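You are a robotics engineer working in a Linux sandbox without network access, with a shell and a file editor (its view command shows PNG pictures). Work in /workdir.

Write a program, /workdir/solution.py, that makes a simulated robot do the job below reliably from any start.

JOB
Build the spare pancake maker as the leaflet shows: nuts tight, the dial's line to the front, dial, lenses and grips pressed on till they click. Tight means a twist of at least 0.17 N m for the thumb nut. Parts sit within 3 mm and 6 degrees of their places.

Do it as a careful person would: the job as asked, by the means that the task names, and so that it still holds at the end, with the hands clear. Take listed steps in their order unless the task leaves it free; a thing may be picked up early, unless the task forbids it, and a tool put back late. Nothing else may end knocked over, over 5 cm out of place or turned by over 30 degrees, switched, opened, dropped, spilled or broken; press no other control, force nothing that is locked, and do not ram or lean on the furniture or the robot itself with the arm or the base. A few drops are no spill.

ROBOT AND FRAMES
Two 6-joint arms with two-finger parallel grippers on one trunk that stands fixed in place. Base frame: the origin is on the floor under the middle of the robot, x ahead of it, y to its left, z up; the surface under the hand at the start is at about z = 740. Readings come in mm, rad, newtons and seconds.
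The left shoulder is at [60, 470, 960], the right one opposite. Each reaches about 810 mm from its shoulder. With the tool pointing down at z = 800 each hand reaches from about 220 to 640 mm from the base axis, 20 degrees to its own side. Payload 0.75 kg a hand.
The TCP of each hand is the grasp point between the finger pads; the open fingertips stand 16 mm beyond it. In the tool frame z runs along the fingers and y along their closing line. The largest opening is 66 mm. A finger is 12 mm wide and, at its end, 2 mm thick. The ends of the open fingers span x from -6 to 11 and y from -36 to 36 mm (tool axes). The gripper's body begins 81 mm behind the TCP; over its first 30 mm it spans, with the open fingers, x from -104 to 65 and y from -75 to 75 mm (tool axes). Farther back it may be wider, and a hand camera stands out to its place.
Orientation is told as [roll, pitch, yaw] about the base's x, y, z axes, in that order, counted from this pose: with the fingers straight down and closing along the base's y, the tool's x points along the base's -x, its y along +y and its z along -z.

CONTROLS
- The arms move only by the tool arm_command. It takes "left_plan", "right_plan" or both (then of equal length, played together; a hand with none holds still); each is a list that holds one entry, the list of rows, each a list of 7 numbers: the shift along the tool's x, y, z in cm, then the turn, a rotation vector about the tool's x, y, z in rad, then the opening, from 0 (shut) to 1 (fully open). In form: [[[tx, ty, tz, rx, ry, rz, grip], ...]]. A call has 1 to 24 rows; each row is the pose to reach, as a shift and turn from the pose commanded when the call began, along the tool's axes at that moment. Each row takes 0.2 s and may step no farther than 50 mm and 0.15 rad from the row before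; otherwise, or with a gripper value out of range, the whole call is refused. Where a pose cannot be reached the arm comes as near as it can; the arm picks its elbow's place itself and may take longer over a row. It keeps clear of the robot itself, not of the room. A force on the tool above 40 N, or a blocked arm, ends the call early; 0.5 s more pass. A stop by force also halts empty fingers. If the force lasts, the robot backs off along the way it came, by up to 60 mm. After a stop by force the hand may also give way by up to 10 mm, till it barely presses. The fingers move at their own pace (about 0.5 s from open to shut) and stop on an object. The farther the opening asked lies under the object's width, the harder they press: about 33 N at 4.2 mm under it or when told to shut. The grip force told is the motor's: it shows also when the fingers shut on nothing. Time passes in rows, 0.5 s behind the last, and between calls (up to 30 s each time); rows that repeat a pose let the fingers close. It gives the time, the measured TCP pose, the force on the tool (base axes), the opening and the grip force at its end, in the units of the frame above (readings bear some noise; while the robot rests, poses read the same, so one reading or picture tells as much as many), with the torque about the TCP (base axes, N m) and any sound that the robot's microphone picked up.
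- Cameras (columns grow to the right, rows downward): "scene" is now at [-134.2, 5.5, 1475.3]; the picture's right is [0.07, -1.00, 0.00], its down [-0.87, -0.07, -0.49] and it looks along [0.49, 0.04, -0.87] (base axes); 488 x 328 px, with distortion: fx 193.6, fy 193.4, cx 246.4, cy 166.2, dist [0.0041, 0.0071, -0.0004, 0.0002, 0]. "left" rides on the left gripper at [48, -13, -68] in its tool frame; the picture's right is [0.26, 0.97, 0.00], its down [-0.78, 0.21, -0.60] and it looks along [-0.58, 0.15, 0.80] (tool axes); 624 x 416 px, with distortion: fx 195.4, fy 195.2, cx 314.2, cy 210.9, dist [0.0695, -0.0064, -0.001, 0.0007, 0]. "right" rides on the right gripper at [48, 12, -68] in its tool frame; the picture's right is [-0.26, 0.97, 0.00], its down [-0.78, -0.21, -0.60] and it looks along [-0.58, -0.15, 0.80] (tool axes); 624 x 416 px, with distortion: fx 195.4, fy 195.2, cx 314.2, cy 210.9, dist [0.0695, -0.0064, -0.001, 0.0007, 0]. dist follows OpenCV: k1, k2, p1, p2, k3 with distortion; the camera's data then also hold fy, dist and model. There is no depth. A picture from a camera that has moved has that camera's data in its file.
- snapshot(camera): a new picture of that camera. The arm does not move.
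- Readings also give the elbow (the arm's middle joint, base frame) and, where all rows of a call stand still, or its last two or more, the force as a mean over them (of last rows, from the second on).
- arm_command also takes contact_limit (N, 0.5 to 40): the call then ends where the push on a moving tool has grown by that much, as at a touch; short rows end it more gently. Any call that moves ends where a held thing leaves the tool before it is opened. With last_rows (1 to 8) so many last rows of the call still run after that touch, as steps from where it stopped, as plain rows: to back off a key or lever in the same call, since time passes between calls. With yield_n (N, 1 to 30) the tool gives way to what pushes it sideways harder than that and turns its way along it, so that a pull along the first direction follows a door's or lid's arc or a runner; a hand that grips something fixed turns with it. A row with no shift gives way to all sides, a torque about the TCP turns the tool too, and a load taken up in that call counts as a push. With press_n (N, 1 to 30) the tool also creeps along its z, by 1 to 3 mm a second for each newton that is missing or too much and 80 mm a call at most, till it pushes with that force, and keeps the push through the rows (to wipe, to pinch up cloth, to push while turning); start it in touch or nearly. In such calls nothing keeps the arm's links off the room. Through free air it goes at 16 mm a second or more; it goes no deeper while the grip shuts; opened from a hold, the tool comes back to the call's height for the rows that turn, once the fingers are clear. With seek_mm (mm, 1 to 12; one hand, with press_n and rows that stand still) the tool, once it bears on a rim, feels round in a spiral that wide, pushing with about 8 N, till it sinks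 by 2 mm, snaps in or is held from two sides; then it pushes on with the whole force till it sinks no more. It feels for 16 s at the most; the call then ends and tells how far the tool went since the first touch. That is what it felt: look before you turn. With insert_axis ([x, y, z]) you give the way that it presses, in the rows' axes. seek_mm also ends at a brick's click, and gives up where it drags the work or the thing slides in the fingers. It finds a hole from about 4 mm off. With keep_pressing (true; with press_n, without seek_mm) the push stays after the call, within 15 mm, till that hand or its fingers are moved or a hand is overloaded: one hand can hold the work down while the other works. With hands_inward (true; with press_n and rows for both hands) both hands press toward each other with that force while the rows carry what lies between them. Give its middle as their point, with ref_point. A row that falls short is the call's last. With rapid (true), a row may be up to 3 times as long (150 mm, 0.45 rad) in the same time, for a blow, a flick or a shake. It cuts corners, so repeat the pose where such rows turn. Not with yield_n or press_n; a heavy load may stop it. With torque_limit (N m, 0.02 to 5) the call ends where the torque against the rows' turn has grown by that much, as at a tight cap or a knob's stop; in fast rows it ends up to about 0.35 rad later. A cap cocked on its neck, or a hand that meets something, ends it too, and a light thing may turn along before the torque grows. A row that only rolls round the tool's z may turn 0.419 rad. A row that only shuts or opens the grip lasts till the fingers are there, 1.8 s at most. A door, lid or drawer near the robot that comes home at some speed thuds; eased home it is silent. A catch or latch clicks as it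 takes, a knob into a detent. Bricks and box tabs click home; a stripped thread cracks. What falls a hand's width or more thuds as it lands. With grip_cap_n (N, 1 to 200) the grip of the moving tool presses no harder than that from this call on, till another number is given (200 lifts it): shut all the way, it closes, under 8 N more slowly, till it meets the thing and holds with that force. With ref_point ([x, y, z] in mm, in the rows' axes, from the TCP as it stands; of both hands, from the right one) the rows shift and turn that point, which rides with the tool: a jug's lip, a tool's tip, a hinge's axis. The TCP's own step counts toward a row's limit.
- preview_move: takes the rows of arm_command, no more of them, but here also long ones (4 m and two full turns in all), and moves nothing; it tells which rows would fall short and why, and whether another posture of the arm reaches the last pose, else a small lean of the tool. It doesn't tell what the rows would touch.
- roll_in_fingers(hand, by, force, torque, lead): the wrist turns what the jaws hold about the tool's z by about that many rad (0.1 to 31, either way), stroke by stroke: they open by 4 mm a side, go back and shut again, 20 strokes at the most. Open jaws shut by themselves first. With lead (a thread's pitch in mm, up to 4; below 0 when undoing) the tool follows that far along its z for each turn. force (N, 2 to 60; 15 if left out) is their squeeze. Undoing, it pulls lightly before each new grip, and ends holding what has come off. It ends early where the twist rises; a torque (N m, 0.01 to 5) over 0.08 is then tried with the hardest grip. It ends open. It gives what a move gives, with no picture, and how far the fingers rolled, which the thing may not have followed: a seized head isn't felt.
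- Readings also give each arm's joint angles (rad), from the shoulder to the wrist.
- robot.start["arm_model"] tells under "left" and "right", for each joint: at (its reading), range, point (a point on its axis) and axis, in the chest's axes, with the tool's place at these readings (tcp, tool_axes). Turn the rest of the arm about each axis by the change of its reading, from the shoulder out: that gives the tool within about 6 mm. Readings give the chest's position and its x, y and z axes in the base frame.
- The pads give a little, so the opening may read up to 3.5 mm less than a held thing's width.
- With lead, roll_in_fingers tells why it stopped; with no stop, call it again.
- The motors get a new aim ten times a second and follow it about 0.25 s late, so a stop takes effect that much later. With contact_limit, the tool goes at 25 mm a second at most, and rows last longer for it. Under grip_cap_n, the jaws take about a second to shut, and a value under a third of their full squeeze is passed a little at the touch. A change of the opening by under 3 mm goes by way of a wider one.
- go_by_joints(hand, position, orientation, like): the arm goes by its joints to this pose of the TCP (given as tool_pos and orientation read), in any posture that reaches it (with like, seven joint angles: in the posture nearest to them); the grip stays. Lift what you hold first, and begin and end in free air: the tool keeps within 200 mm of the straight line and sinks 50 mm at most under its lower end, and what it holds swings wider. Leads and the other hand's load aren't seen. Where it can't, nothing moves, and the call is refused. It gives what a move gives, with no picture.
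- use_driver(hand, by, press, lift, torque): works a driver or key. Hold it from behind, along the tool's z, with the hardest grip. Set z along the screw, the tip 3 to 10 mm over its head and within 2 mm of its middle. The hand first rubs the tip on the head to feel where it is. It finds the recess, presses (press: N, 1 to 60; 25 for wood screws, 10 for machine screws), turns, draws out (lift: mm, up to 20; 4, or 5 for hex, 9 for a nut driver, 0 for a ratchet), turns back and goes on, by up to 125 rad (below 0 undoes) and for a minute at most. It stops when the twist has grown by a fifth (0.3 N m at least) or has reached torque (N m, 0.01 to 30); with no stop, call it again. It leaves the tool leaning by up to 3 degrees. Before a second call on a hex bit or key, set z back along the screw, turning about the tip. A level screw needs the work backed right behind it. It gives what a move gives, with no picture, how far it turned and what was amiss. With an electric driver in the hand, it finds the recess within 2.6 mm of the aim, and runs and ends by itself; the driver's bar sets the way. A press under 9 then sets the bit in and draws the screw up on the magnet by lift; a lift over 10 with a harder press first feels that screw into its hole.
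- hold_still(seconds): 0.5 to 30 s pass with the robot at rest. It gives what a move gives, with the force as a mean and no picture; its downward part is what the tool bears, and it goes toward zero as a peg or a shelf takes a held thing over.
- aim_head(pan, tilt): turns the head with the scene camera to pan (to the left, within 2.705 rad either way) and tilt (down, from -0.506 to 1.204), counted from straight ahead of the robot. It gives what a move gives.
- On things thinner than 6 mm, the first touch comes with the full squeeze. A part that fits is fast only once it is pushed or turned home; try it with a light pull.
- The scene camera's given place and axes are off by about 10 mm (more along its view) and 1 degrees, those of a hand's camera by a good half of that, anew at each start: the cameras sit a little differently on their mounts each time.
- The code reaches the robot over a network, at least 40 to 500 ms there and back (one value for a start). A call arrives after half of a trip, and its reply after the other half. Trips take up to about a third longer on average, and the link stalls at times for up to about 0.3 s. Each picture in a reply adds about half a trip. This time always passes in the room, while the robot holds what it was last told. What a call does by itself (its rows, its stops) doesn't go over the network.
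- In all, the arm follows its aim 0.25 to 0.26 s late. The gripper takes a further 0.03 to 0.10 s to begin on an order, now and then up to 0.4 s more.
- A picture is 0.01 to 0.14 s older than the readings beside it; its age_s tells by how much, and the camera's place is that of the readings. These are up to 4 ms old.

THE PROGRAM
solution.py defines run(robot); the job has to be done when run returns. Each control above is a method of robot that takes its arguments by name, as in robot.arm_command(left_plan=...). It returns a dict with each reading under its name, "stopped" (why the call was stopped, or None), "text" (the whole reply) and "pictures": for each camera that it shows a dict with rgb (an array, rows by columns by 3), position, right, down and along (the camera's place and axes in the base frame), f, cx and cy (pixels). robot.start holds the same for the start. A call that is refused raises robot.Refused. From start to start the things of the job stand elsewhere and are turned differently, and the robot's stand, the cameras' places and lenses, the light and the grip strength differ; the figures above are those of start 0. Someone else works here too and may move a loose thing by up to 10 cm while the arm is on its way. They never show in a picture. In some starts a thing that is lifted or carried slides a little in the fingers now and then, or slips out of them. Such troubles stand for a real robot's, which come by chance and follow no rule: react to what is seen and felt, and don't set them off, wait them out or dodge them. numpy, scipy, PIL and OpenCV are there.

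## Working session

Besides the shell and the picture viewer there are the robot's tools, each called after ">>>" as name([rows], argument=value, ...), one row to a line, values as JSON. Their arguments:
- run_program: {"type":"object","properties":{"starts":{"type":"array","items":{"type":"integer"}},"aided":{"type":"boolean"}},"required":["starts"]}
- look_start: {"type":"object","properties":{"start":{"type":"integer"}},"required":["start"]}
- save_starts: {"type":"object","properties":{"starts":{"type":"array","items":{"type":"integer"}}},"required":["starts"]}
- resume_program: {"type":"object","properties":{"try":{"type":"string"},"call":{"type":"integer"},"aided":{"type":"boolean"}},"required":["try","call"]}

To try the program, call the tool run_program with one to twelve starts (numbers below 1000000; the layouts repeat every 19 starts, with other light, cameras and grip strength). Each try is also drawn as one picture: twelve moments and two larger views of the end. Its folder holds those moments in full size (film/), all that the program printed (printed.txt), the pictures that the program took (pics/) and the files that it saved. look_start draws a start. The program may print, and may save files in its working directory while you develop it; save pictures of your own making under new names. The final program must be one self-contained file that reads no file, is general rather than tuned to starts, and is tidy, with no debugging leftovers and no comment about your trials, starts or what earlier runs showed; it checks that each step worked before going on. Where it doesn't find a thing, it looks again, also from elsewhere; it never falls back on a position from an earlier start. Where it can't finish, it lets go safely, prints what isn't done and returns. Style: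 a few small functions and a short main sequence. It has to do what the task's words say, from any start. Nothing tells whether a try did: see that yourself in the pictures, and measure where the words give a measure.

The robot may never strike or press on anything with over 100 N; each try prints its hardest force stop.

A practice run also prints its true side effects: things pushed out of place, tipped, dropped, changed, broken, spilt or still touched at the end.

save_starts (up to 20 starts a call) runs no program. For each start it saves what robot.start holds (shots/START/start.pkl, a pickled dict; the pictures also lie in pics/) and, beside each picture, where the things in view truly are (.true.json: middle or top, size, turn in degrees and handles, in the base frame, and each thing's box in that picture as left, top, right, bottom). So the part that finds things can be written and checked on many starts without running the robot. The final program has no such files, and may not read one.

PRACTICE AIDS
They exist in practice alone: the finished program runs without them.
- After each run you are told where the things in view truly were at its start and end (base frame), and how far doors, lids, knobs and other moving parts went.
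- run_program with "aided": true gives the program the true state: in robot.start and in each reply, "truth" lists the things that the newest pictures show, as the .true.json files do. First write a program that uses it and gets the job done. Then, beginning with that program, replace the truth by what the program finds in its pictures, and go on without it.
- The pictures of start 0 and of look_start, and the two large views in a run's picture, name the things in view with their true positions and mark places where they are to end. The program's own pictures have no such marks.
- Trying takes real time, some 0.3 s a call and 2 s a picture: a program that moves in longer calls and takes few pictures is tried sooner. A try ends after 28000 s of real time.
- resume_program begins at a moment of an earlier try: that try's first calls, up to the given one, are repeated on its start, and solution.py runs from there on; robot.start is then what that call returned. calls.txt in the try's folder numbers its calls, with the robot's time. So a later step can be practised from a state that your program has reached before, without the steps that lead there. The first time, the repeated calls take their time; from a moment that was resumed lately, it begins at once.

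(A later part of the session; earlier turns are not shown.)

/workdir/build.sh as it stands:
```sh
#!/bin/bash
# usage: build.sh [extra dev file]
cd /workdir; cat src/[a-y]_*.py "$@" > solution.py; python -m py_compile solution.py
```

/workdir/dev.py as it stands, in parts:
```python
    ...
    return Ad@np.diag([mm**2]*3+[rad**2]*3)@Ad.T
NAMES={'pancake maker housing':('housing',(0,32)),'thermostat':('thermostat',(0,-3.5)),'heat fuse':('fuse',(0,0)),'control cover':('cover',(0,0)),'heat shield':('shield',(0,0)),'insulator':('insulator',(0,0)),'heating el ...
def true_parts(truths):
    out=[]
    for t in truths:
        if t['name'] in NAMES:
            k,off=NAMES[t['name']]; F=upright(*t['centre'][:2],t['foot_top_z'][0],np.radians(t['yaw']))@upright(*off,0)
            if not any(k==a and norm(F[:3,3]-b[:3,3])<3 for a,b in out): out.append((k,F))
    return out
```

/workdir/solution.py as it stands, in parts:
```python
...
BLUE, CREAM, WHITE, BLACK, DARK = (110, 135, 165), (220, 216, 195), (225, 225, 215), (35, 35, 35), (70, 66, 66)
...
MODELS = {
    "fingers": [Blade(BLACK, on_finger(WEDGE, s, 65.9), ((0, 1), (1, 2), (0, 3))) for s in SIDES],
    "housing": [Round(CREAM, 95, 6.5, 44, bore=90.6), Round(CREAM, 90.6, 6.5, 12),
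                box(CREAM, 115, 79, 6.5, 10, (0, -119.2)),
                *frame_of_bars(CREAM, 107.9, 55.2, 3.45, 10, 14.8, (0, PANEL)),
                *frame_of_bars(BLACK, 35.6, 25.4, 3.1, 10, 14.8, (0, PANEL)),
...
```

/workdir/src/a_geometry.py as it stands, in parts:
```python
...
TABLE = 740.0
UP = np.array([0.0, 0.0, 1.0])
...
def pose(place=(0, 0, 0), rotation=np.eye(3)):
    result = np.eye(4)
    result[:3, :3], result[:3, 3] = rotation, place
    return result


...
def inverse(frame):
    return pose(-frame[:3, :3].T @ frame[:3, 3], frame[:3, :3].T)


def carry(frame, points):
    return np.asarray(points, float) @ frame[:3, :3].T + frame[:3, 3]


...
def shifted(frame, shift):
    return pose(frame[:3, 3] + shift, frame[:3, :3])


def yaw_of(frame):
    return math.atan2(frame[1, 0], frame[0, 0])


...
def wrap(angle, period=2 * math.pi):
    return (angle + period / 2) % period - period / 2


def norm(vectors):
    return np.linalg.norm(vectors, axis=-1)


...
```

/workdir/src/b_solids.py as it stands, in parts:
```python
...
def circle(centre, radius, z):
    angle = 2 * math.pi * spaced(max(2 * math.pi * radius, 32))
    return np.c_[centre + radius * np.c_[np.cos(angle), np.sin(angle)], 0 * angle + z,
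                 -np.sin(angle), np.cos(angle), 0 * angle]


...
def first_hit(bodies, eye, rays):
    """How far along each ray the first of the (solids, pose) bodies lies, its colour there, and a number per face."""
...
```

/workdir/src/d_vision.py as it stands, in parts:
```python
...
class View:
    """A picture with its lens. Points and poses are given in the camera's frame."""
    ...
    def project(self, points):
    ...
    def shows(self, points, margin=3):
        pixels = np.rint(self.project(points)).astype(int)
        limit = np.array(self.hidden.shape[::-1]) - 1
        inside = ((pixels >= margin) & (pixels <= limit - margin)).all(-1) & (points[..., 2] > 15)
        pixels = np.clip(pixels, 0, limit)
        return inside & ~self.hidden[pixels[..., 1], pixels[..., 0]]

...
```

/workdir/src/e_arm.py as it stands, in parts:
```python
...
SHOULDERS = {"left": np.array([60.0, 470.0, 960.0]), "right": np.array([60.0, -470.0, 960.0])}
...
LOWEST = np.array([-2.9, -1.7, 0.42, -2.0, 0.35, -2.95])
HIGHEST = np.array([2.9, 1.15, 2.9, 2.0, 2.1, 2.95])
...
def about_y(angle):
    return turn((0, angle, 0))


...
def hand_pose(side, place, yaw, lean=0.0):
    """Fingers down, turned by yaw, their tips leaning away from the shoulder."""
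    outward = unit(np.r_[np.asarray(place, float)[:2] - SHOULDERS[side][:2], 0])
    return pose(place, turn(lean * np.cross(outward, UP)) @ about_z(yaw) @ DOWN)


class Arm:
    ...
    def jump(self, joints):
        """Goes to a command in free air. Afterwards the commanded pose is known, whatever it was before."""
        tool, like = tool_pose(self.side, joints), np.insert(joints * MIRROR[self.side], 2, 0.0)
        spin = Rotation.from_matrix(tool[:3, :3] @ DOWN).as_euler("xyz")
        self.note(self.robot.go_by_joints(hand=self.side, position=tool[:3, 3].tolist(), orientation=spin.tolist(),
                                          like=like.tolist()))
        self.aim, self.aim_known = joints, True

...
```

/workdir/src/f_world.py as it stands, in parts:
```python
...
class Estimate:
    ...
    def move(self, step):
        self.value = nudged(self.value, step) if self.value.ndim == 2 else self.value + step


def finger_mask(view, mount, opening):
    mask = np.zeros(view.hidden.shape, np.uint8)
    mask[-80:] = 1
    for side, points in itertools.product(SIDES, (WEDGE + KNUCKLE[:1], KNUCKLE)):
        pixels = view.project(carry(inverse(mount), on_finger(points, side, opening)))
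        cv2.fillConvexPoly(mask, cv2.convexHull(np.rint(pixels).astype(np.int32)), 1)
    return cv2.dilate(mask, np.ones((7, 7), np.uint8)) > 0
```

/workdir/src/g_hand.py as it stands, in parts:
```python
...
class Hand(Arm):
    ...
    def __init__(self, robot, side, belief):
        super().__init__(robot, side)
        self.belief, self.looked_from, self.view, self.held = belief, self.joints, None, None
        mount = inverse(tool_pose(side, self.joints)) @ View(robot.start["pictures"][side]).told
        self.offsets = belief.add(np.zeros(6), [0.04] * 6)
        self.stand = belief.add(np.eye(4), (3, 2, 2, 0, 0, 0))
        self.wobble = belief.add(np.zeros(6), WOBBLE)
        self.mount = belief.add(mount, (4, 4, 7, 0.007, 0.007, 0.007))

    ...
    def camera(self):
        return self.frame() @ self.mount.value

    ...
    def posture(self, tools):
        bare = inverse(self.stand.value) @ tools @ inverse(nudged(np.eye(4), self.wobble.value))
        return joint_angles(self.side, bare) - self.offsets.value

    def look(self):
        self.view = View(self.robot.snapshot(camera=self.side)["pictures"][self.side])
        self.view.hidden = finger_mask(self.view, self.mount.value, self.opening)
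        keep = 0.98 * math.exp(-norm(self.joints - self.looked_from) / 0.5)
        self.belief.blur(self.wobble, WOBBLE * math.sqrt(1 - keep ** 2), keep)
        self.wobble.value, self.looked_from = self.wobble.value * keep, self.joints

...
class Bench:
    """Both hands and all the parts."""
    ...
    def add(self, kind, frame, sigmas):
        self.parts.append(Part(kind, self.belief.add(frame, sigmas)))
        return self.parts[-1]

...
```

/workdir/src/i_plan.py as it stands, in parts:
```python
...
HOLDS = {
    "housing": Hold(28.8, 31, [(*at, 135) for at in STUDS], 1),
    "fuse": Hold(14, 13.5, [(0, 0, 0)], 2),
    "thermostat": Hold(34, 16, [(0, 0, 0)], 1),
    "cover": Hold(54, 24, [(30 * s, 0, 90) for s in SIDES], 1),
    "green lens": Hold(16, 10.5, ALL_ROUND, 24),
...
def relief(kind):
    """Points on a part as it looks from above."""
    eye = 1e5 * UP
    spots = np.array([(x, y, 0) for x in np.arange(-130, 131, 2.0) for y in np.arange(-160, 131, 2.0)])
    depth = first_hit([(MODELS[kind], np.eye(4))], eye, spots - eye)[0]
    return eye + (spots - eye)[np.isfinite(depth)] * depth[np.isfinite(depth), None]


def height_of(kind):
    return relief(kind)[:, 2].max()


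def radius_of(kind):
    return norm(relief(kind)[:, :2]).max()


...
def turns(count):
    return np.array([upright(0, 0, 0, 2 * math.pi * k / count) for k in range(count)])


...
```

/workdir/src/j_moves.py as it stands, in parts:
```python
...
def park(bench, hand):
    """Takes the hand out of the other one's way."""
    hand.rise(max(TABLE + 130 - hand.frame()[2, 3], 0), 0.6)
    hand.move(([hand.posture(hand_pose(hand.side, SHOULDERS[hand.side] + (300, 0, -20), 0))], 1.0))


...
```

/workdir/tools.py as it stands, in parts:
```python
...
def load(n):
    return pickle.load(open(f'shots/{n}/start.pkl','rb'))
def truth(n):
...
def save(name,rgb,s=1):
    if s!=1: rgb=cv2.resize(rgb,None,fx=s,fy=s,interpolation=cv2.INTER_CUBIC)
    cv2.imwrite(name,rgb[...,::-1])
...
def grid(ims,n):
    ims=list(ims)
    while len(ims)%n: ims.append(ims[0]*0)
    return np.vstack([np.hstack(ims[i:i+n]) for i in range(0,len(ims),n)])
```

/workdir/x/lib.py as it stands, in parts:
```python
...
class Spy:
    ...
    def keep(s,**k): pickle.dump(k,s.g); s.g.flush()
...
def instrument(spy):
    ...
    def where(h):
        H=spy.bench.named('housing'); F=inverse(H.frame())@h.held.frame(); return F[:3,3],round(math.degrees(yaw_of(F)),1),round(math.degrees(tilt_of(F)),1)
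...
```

```bash
cd /workdir; export OMP_NUM_THREADS=1
cat > src/j_find.py <<'E'


# ---------------------------------------------------------------- finding the parts by their colours

CELL = 2.5
FLOOR = np.stack(np.meshgrid(np.arange(150, 800, CELL), np.arange(-700, 700, CELL), TABLE, indexing="ij"), -1)[:, :, 0]
LARGEST_FIRST = ["housing", "plate", "shield", "element", "cover", "thermostat", "insulator", "grip", "dial", "fuse",
                 "nut", "red lens", "green lens"]


def tones(rgb):
    """Brightness, red against blue, and green against both."""
    red, green, blue = np.moveaxis(np.log(np.asarray(rgb, np.float32) + 8), -1, 0)
    return np.stack([(red + green + blue) / 3, red - blue, green - (red + blue) / 2], -1)


def likeness(seen, colours):
    wanted = tones(np.nan_to_num(colours, nan=180))
    vivid = norm(wanted[..., 1:] - tones(BLUE)[1:])[..., None]
    return np.exp(-0.5 * (((seen - wanted) / ((0.45, 0.07, 0.06) + vivid * (0, 0.22, 0.2))) ** 2).sum(-1))


class Sight:
    """A hand's last picture in tones, corrected so that the table has its own, to be read at points in the room."""

    def __init__(self, hand):
        self.hand, self.view, self.image = hand, hand.view, tones(hand.view.rgb)
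        seen = self.at(FLOOR[50:-50:3, 100:-100:3]).reshape(-1, 3)
        seen = seen[np.isfinite(seen[:, 0])]
        table = np.median(seen[seen[:, 1] <= np.median(seen[:, 1])], 0)
        for _ in range(3):
            table = np.median(seen[np.argsort(np.abs(seen - table) @ (0.2, 1, 1))[:len(seen) // 2]], 0)
        self.image += tones(BLUE) - table

    def at(self, points):
        """The tones where the points show; not a number where they do not."""
        points = carry(inverse(self.hand.camera()), points)
        return np.where(self.view.shows(points)[..., None], self.view.colours(self.view.project(points), self.image), np.nan)

    def candidates(self, kind):
        """Places on the table that show about the right patch of colour, the best first."""
        colour, height, kernel = patch_of(kind)
        score = cv2.filter2D(np.nan_to_num(likeness(self.at(FLOOR + UP * height), colour)), -1, kernel)
        peaks = (score >= cv2.dilate(score, np.ones((len(kernel) // 2,) * 2))) & (score > 0.2)
        return FLOOR[peaks][np.argsort(-score[peaks])]

    def agreement(self, kind, frame, shifts):
        """How well the colours agree with a part that stands alone at that pose, for each of the shifts."""
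        eye, span = self.hand.camera()[:3, 3], np.linspace(-1, 1, 50) * (radius_of(kind) + height_of(kind) / 2 + 6)
        spots = np.array([(x, y, patch_of(kind)[1] / 2) for x in span for y in span if x * x + y * y < span[0] ** 2])
        rays = carry(frame, spots) - eye
        depth, colour, face = first_hit(standing(kind, frame), eye, rays)
        groups = np.nan_to_num(colour).sum(1)
        some = np.concatenate([np.flatnonzero(groups == group)[::(groups == group).sum() // 70 + 1]
                               for group in np.unique(groups)])
        points = eye + rays * np.where(face > 0, depth, 1)[:, None]
        like = likeness(self.at(points[some] + shifts[:, None]), colour[some])
        inside, outside = like[:, face[some] > 0], like[:, face[some] == 0]
        return np.sqrt(np.nan_to_num(inside).mean(1) * np.nansum(outside, 1) / (np.isfinite(outside).sum(1) + 3))

    def best_pose(self, kind, place):
        """Tries a part at and round a place, turned in all ways."""
        reach, symmetry = 2 + radius_of(kind) / 8, HOLDS[kind].symmetry
        shifts = np.array([(x, y, 0) for x in np.linspace(-reach, reach, 7) for y in np.linspace(-reach, reach, 7)])
        frames = pose(place) @ turns(24)[:24 // symmetry]
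        scores = np.array([self.agreement(kind, frame, shifts) for frame in frames])
        frame, shift = np.unravel_index(scores.argmax(), scores.shape)
        return scores.max(), shifted(frames[frame], shifts[shift])


def standing(kind, frame):
    """The bodies that show where a part stands as it was laid out."""
    if kind == "element":
        return [(MODELS[kind], shifted(frame, UP * height_of("rest"))), (MODELS["rest"], frame)]
    return [(MODELS[kind], frame)]


@functools.cache
def patch_of(kind):
    """A part's main colour, how high that lies, and a filter that answers to it however the part is turned."""
    points = relief(kind)
    colours = np.nan_to_num(first_hit([(MODELS[kind], np.eye(4))], 1e5 * UP, points - 1e5 * UP)[1], nan=180)
    colour = np.median(colours, 0)
    points = points[(colours == colour).all(1)]
    rings = np.arange(0, 1.25 * radius_of(kind) + 10, CELL)
    share = np.minimum(np.histogram(norm(points[:, :2]), rings)[0] * 4 / (math.pi * np.diff(rings ** 2)), 1)
    radius = np.hypot(*np.meshgrid(*[np.r_[-rings[:0:-1], rings]] * 2))
    kernel = np.interp(radius, rings[1:] - CELL / 2, share)
    centred = (kernel - kernel[radius <= rings[-1]].mean()) * (radius <= rings[-1])
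    return colour, np.median(points[:, 2]) + standing(kind, np.eye(4))[0][1][2, 3], centred / (centred * kernel).sum()
E
cat > t23.py <<'E'
from dev import *
import time
C=pickle.load(open('cams.pkl','rb'))
class H: pass
rows=[]; t0=time.time()
for c in C[::int(sys.argv[1])]:
    L=pickle.load(open(f"runs/009_start{c['n']}/log.pkl",'rb')); E=[e for e in L if e['h']==c['h'] and e['tag']=='view']
    parts=true_parts(sum([e['truth'] for e in L],[]))
    for i,(e,r) in enumerate(list(zip(E,c['rec']))[:4]):
        h=H(); h.view=View(e['pic']); h.view.hidden=finger_mask(h.view,c['mount'],65.9); cam=r['T']@c['mount']; h.camera=lambda:cam
        s=Sight(h)
        for kind in LARGEST_FIRST:
            T=[F for k,F in parts if k==kind]; got=set()
            for p in s.candidates(kind)[:8]:
                sc,F=s.best_pose(kind,p)
                d=[norm(G[:2,3]-F[:2,3]) for G in T]; j=int(np.argmin(d)) if d else -1
                near=min(parts,key=lambda q:norm(q[1][:2,3]-F[:2,3])-radius_of(q[0]))
                ok=j>=0 and d[j]<radius_of(kind)/2+4
                if ok: got.add(j)
                rows.append((kind,ok,sc,d[j] if d else 0,abs(math.degrees(wrap(yaw_of(F)-yaw_of(T[j]),2*math.pi/HOLDS[kind].symmetry))) if ok else 0,c['n'],c['h'],i,near[0] if norm(near[1][:2,3]-F[:2,3])<radius_of(near[0])+20 else '-',norm(F[:3,3]-cam[:3,3]),F[:2,3]))
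            for j,G in enumerate(T):
                if j not in got and h.view.shows(carry(inverse(cam)@G,relief(kind))).mean()>0.9: rows.append((kind,True,0,0,0,c['n'],c['h'],i,'miss',norm(G[:3,3]-cam[:3,3]),G[:2,3]))
pickle.dump(rows,open('rows.pkl','wb')); print(time.time()-t0)
for kind in LARGEST_FIRST:
    P=[r for r in rows if r[0]==kind and r[1] and r[9]<420]; N=sorted([r for r in rows if r[0]==kind and not r[1]],key=lambda r:-r[2])
    print(kind,len(P),'score',np.percentile([r[2] for r in P],[0,10,25,50,90]),'d',np.percentile([r[3] for r in P],[50,90]),'yaw',np.percentile([r[4] for r in P if r[2]>0.45] or [0],[50,90,100]).round(),'| false',len(N),[(round(float(r[2]),2),r[8]) for r in N[:5]])
E
python t23.py 1 2>&1 | tail -20
```

```text
363.4996244907379
housing 47 score [0.41 0.49 0.55 0.6  0.7 ] d [42.04 66.64] yaw [ 91. 168. 179.] | false 219 [(0.76, '-'), (0.7, '-'), (0.68, '-'), (0.68, '-'), (0.67, '-')]
plate 29 score [0.   0.43 0.56 0.64 0.77] d [ 4.22 35.41] yaw [ 8. 63. 85.] | false 171 [(0.53, 'element'), (0.51, '-'), (0.51, '-'), (0.49, '-'), (0.48, 'element')]
shield 33 score [0.43 0.47 0.59 0.65 0.7 ] d [ 8.43 22.26] yaw [31. 49. 58.] | false 421 [(0.67, '-'), (0.67, '-'), (0.66, '-'), (0.66, 'housing'), (0.65, '-')]
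element 14 score [0.32 0.35 0.41 0.46 0.62] d [2.84 6.54] yaw [ 10.  59. 175.] | false 581 [(0.61, 'shield'), (0.61, 'shield'), (0.6, 'shield'), (0.6, 'shield'), (0.59, 'shield')]
cover 20 score [0.23 0.32 0.38 0.56 0.69] d [ 3.07 21.8 ] yaw [4. 8. 9.] | false 54 [(0.4, 'cover'), (0.39, 'cover'), (0.38, 'cover'), (0.37, 'cover'), (0.37, 'cover')]
thermostat 38 score [0.   0.41 0.54 0.61 0.68] d [2.38 5.75] yaw [ 5. 10. 17.] | false 528 [(0.58, '-'), (0.49, 'housing'), (0.47, 'housing'), (0.47, 'housing'), (0.45, '-')]
insulator 111 score [0.47 0.61 0.69 0.72 0.77] d [1.12 2.81] yaw [2. 6. 7.] | false 618 [(0.72, 'element'), (0.67, 'housing'), (0.64, 'shield'), (0.63, 'housing'), (0.62, 'housing')]
grip 66 score [0.47 0.56 0.64 0.73 0.8 ] d [1.39 3.01] yaw [3. 7. 7.] | false 228 [(0.81, '-'), (0.79, '-'), (0.79, '-'), (0.79, '-'), (0.78, '-')]
dial 34 score [0.38 0.48 0.55 0.61 0.72] d [1.63 7.2 ] yaw [  5.  49. 118.] | false 725 [(0.6, 'dial'), (0.59, 'plate'), (0.59, 'dial'), (0.58, 'dial'), (0.57, 'dial')]
fuse 31 score [0.36 0.4  0.43 0.5  0.59] d [1.7  7.18] yaw [ 7. 43. 76.] | false 45 [(0.54, 'fuse'), (0.51, 'fuse'), (0.48, 'fuse'), (0.43, 'fuse'), (0.39, 'element')]
nut 75 score [0.   0.48 0.56 0.62 0.76] d [1.2  2.75] yaw [4. 6. 7.] | false 666 [(0.62, '-'), (0.58, 'element'), (0.57, '-'), (0.57, 'housing'), (0.56, 'housing')]
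red lens 42 score [0.37 0.44 0.58 0.63 0.68] d [1.8  4.24] yaw [4. 7. 7.] | false 39 [(0.64, 'red lens'), (0.58, 'red lens'), (0.53, 'red lens'), (0.42, 'red lens'), (0.34, '-')]
green lens 47 score [0.   0.44 0.52 0.62 0.7 ] d [1.5  3.41] yaw [5. 7. 7.] | false 50 [(0.6, 'green lens'), (0.54, 'green lens'), (0.52, 'green lens'), (0.49, 'green lens'), (0.48, 'green lens')]
```

```bash
cd /workdir; export OMP_NUM_THREADS=1
cat > t24.py <<'E'
from dev import *
C=pickle.load(open('cams.pkl','rb'))
class H: pass
ims=[]
for ci,i in ((0,0),(3,1),(8,0),(13,2)):
    c=C[ci]; L=pickle.load(open(f"runs/009_start{c['n']}/log.pkl",'rb')); E=[e for e in L if e['h']==c['h'] and e['tag']=='view']
    e,r=E[i],c['rec'][i]
    h=H(); h.view=View(e['pic']); h.view.hidden=finger_mask(h.view,c['mount'],65.9); cam=r['T']@c['mount']; h.camera=lambda:cam
    s=Sight(h); t=s.at(FLOOR)
    rgb=h.view.colours(h.view.project(carry(inverse(cam),FLOOR)))*np.isfinite(t[...,:1])
    ims.append(rgb.astype(np.uint8)[::-1,::-1])
    ims.append((np.nan_to_num(np.stack([likeness(t,CREAM),likeness(t,DARK),likeness(t,BLUE)],-1))*255).astype(np.uint8)[::-1,::-1])
save('v/a.png',grid(ims,2))
E
python t24.py
```

```text
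(no output)
```

View /workdir/v/a.png

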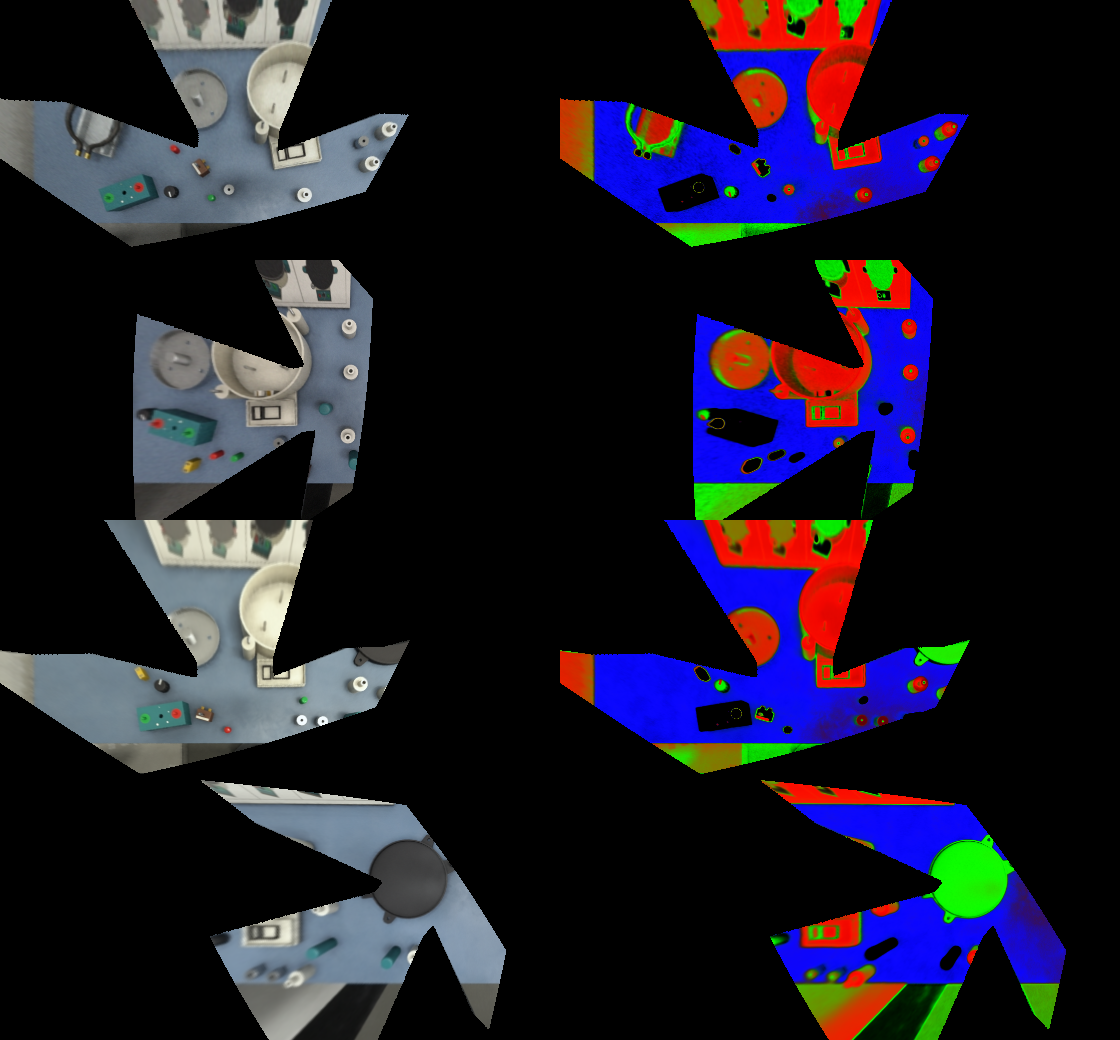

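```bash
cd /workdir; export OMP_NUM_THREADS=1
cat > t25.py <<'E'
from dev import *
class R:
    def __init__(s,n): s.start=load(n)
P={}
for n in range(19):
    for k,F in true_parts(truth(n)): P.setdefault(k,[]).append(F)
for k,v in P.items():
    a=np.array([F[:2,3] for F in v]); print(k,len(v),a.min(0).round(),a.max(0).round(),np.degrees([min(map(yaw_of,v)),max(map(yaw_of,v))]).round())
b=Bench(R(0)); h=b.hands[0]; v=View(load(0)['pictures']['left']); v.hidden=finger_mask(v,h.mount.value,65.9)
ims=[]
for x,y,z,yaw,lean in eval(sys.argv[1]):
    T=hand_pose('left',(x,y,z),yaw,0)@pose((0,0,0),about_y(-lean)); q=h.posture(T); cam=T@h.mount.value
    print((x,y,z,yaw,lean),q,(q>LOWEST).all()&(q<HIGHEST).all(),cam[:3,3],T[:3,2])
    C=carry(inverse(cam),FLOOR+UP*20); im=(v.shows(C)*np.clip(255-(norm(C)-200)*0.5,40,255)).astype(np.uint8)[...,None].repeat(3,2)
    for k,vv in P.items():
        for F in vv: cv2.circle(im,(int((F[1,3]+700)/CELL),int((F[0,3]-150)/CELL)),int(radius_of(k)/CELL) if k=='housing' else 2,(255,0,0) if radius_of(k)>50 else (0,160,0),1)
    ims.append(im[::-1,::-1])
save('v/a.png',grid(ims,2))
E
python t25.py "[(400,170,1110,0.25,0.12),(330,260,990,0.25,0),(500,260,990,0.25,0.1),(470,130,950,-1.3,0),(480,330,950,1.4,0),(500,330,930,-2.4,0)]"
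```

```text
housing 19 [451. -40.] [595.  95.] [-178.   93.]
thermostat 19 [274. -65.] [506. 545.] [-145.  165.]
fuse 19 [292. 116.] [587. 524.] [-175.  167.]
cover 19 [296. 213.] [434. 472.] [-108.  159.]
shield 19 [497. 181.] [673. 344.] [-173.   92.]
insulator 57 [ 262. -396.] [633. 100.] [-178.  167.]
element 19 [467. 385.] [661. 543.] [-111.  -58.]
plate 19 [ 476. -372.] [ 653. -197.] [-166.  175.]
dial 19 [287. 138.] [471. 399.] [-169.  178.]
red lens 19 [270.  79.] [487. 288.] [-159.  174.]
green lens 19 [274. -56.] [471. 247.] [-140.  115.]
nut 38 [ 275. -196.] [483. 124.] [-176.  179.]
grip 19 [ 272. -276.] [451. -52.] [-124.  172.]
(400, 170, 1110, 0.25, 0.12) [-0.77  0.32  0.97  0.1   1.79 -0.99] True [ 348.41  144.69 1172.42] [ 0.12  0.03 -0.99]
(330, 260, 990, 0.25, 0) [-0.66 -0.03  1.84  0.    1.33 -0.91] True [ 286.05  236.64 1058.7 ] [ 0.  0. -1.]
(500, 260, 990, 0.25, 0.1) [-0.47  0.41  1.24  0.07  1.42 -0.73] True [ 449.63  235.   1053.53] [ 0.1   0.02 -1.  ]
(470, 130, 950, -1.3, 0) [-0.69  0.67  0.93  0.    1.54  0.61] True [ 445.73  173.46 1018.7 ] [ 0.  0. -1.]
(480, 330, 950, 1.4, 0) [-0.32  0.33  1.5   0.    1.32 -1.72] True [ 483.37  280.34 1018.7 ] [ 0.  0. -1.]
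(500, 330, 930, -2.4, 0) [-0.31  0.41  1.44  0.    1.29  2.09] True [527.72 371.34 998.7 ] [ 0.  0. -1.]
```

View /workdir/v/a.png

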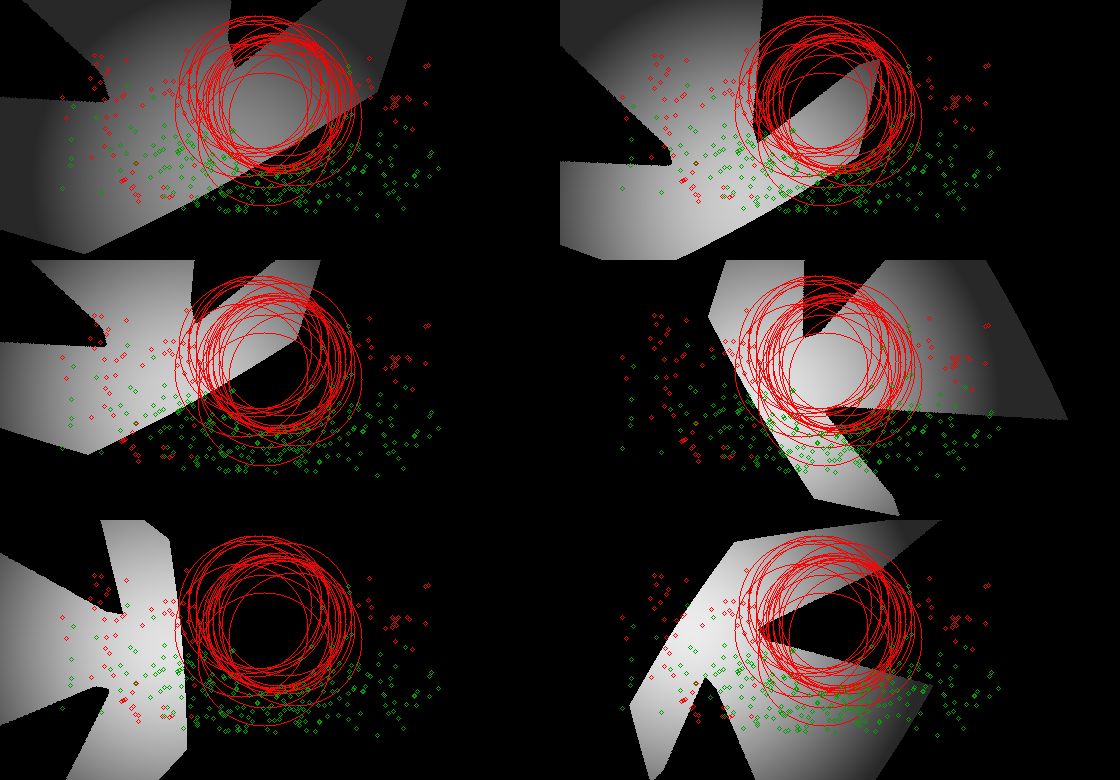

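```bash
cd /workdir; export OMP_NUM_THREADS=1
python t25.py "[(380,110,1140,-0.26,0.15),(500,350,1050,-0.26,0.2),(305,130,1000,-0.26,0.05),(310,400,980,0,0.05),(450,250,960,-1.9,0),(430,250,960,1.3,0)]" | tail -6
```

```text
(380, 110, 1140, -0.26, 0.15) [-0.88  0.48  0.61  0.09  1.93 -0.58] True [ 320.84  113.57 1200.7 ] [ 0.14 -0.04 -0.99]
(500, 350, 1050, -0.26, 0.2) [-0.27  0.19  1.37  0.    1.38 -0.01] True [ 437.97  354.33 1107.72] [ 0.19 -0.05 -0.98]
(305, 130, 1000, -0.26, 0.05) [-0.96  0.19  1.53  0.03  1.39 -0.71] True [ 251.97  131.94 1066.2 ] [ 0.05 -0.01 -1.  ]
(310, 400, 980, 0, 0.05) [-0.28 -0.32  2.18  0.01  1.24 -0.29] True [ 258.26  388.24 1046.2 ] [ 0.05  0.   -1.  ]
(450, 250, 960, -1.9, 0) [-0.51  0.33  1.45  0.    1.36  1.39] True [ 454.51  299.57 1028.7 ] [ 0.  0. -1.]
(430, 250, 960, 1.3, 0) [-0.54  0.28  1.54  0.    1.33 -1.84] True [ 428.39  200.25 1028.7 ] [ 0.  0. -1.]
```

View /workdir/v/a.png

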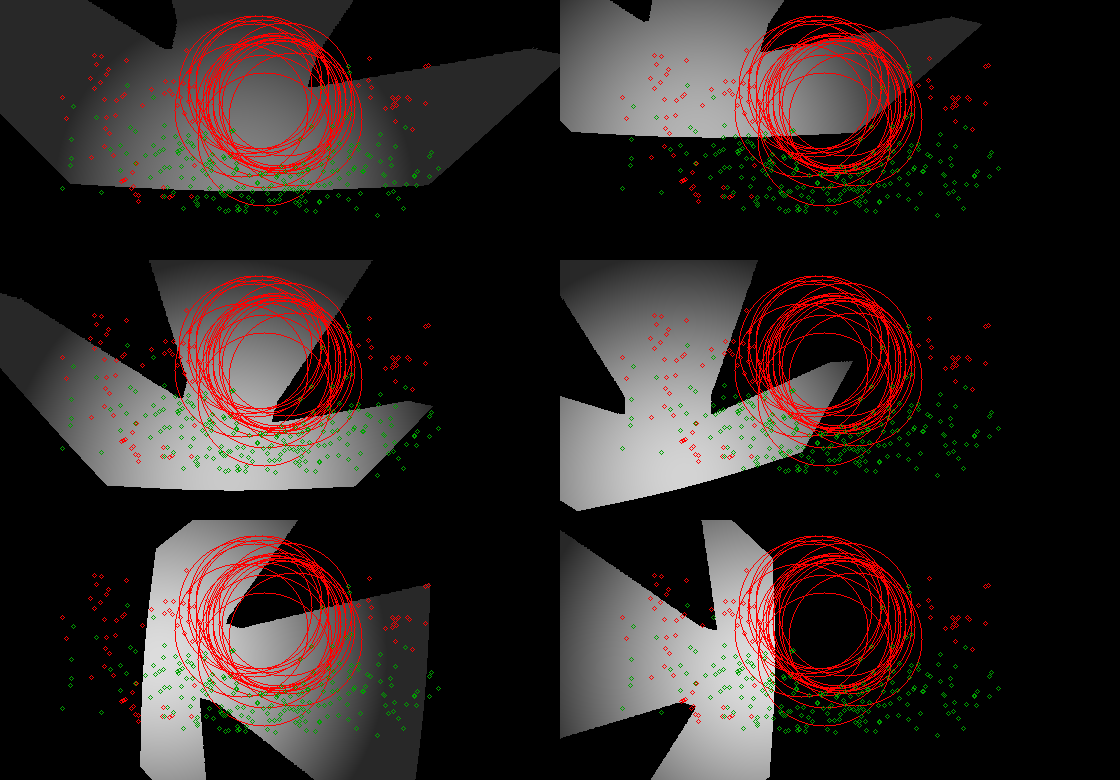

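```bash
cd /workdir; export OMP_NUM_THREADS=1
cat > x/e5.py <<'E'
def run(robot):
    spy=Spy(robot); instrument(spy); b=spy.bench=Bench(spy); spy.keep(tag='start',start=robot.start)
    for h in b.hands: h.jump(h.posture(hand_pose(h.side,SHOULDERS[h.side]+(300,0,-20),0)))
    for h in b.hands:
        s=1 if h.side=='left' else -1
        for x,y,z,yaw,lean in [(375,90,1140,-0.26,0.2),(490,330,1050,-0.26,0.17),(330,150,1010,-0.26,0.1),(330,380,1000,-0.1,0.1),(450,270,960,-1.9,0),(430,250,960,1.3,0)]:
            h.move(([h.posture(hand_pose(h.side,(x,s*y,z),s*yaw)@pose((0,0,0),about_y(-lean)))],1)); h.look()
        park(b,h)
    r=robot.snapshot(camera='scene'); spy.keep(tag='scene',pic=r['pictures']['scene'],truth=r['truth'])
E
python t25.py "[(375,90,1140,-0.26,0.2)]" | tail -1; ./build.sh x/lib.py x/e5.py
```

```text
(375, 90, 1140, -0.26, 0.2) [-0.93  0.51  0.57  0.13  1.91 -0.62] True [ 312.97   94.33 1197.72] [ 0.19 -0.05 -0.98]
```

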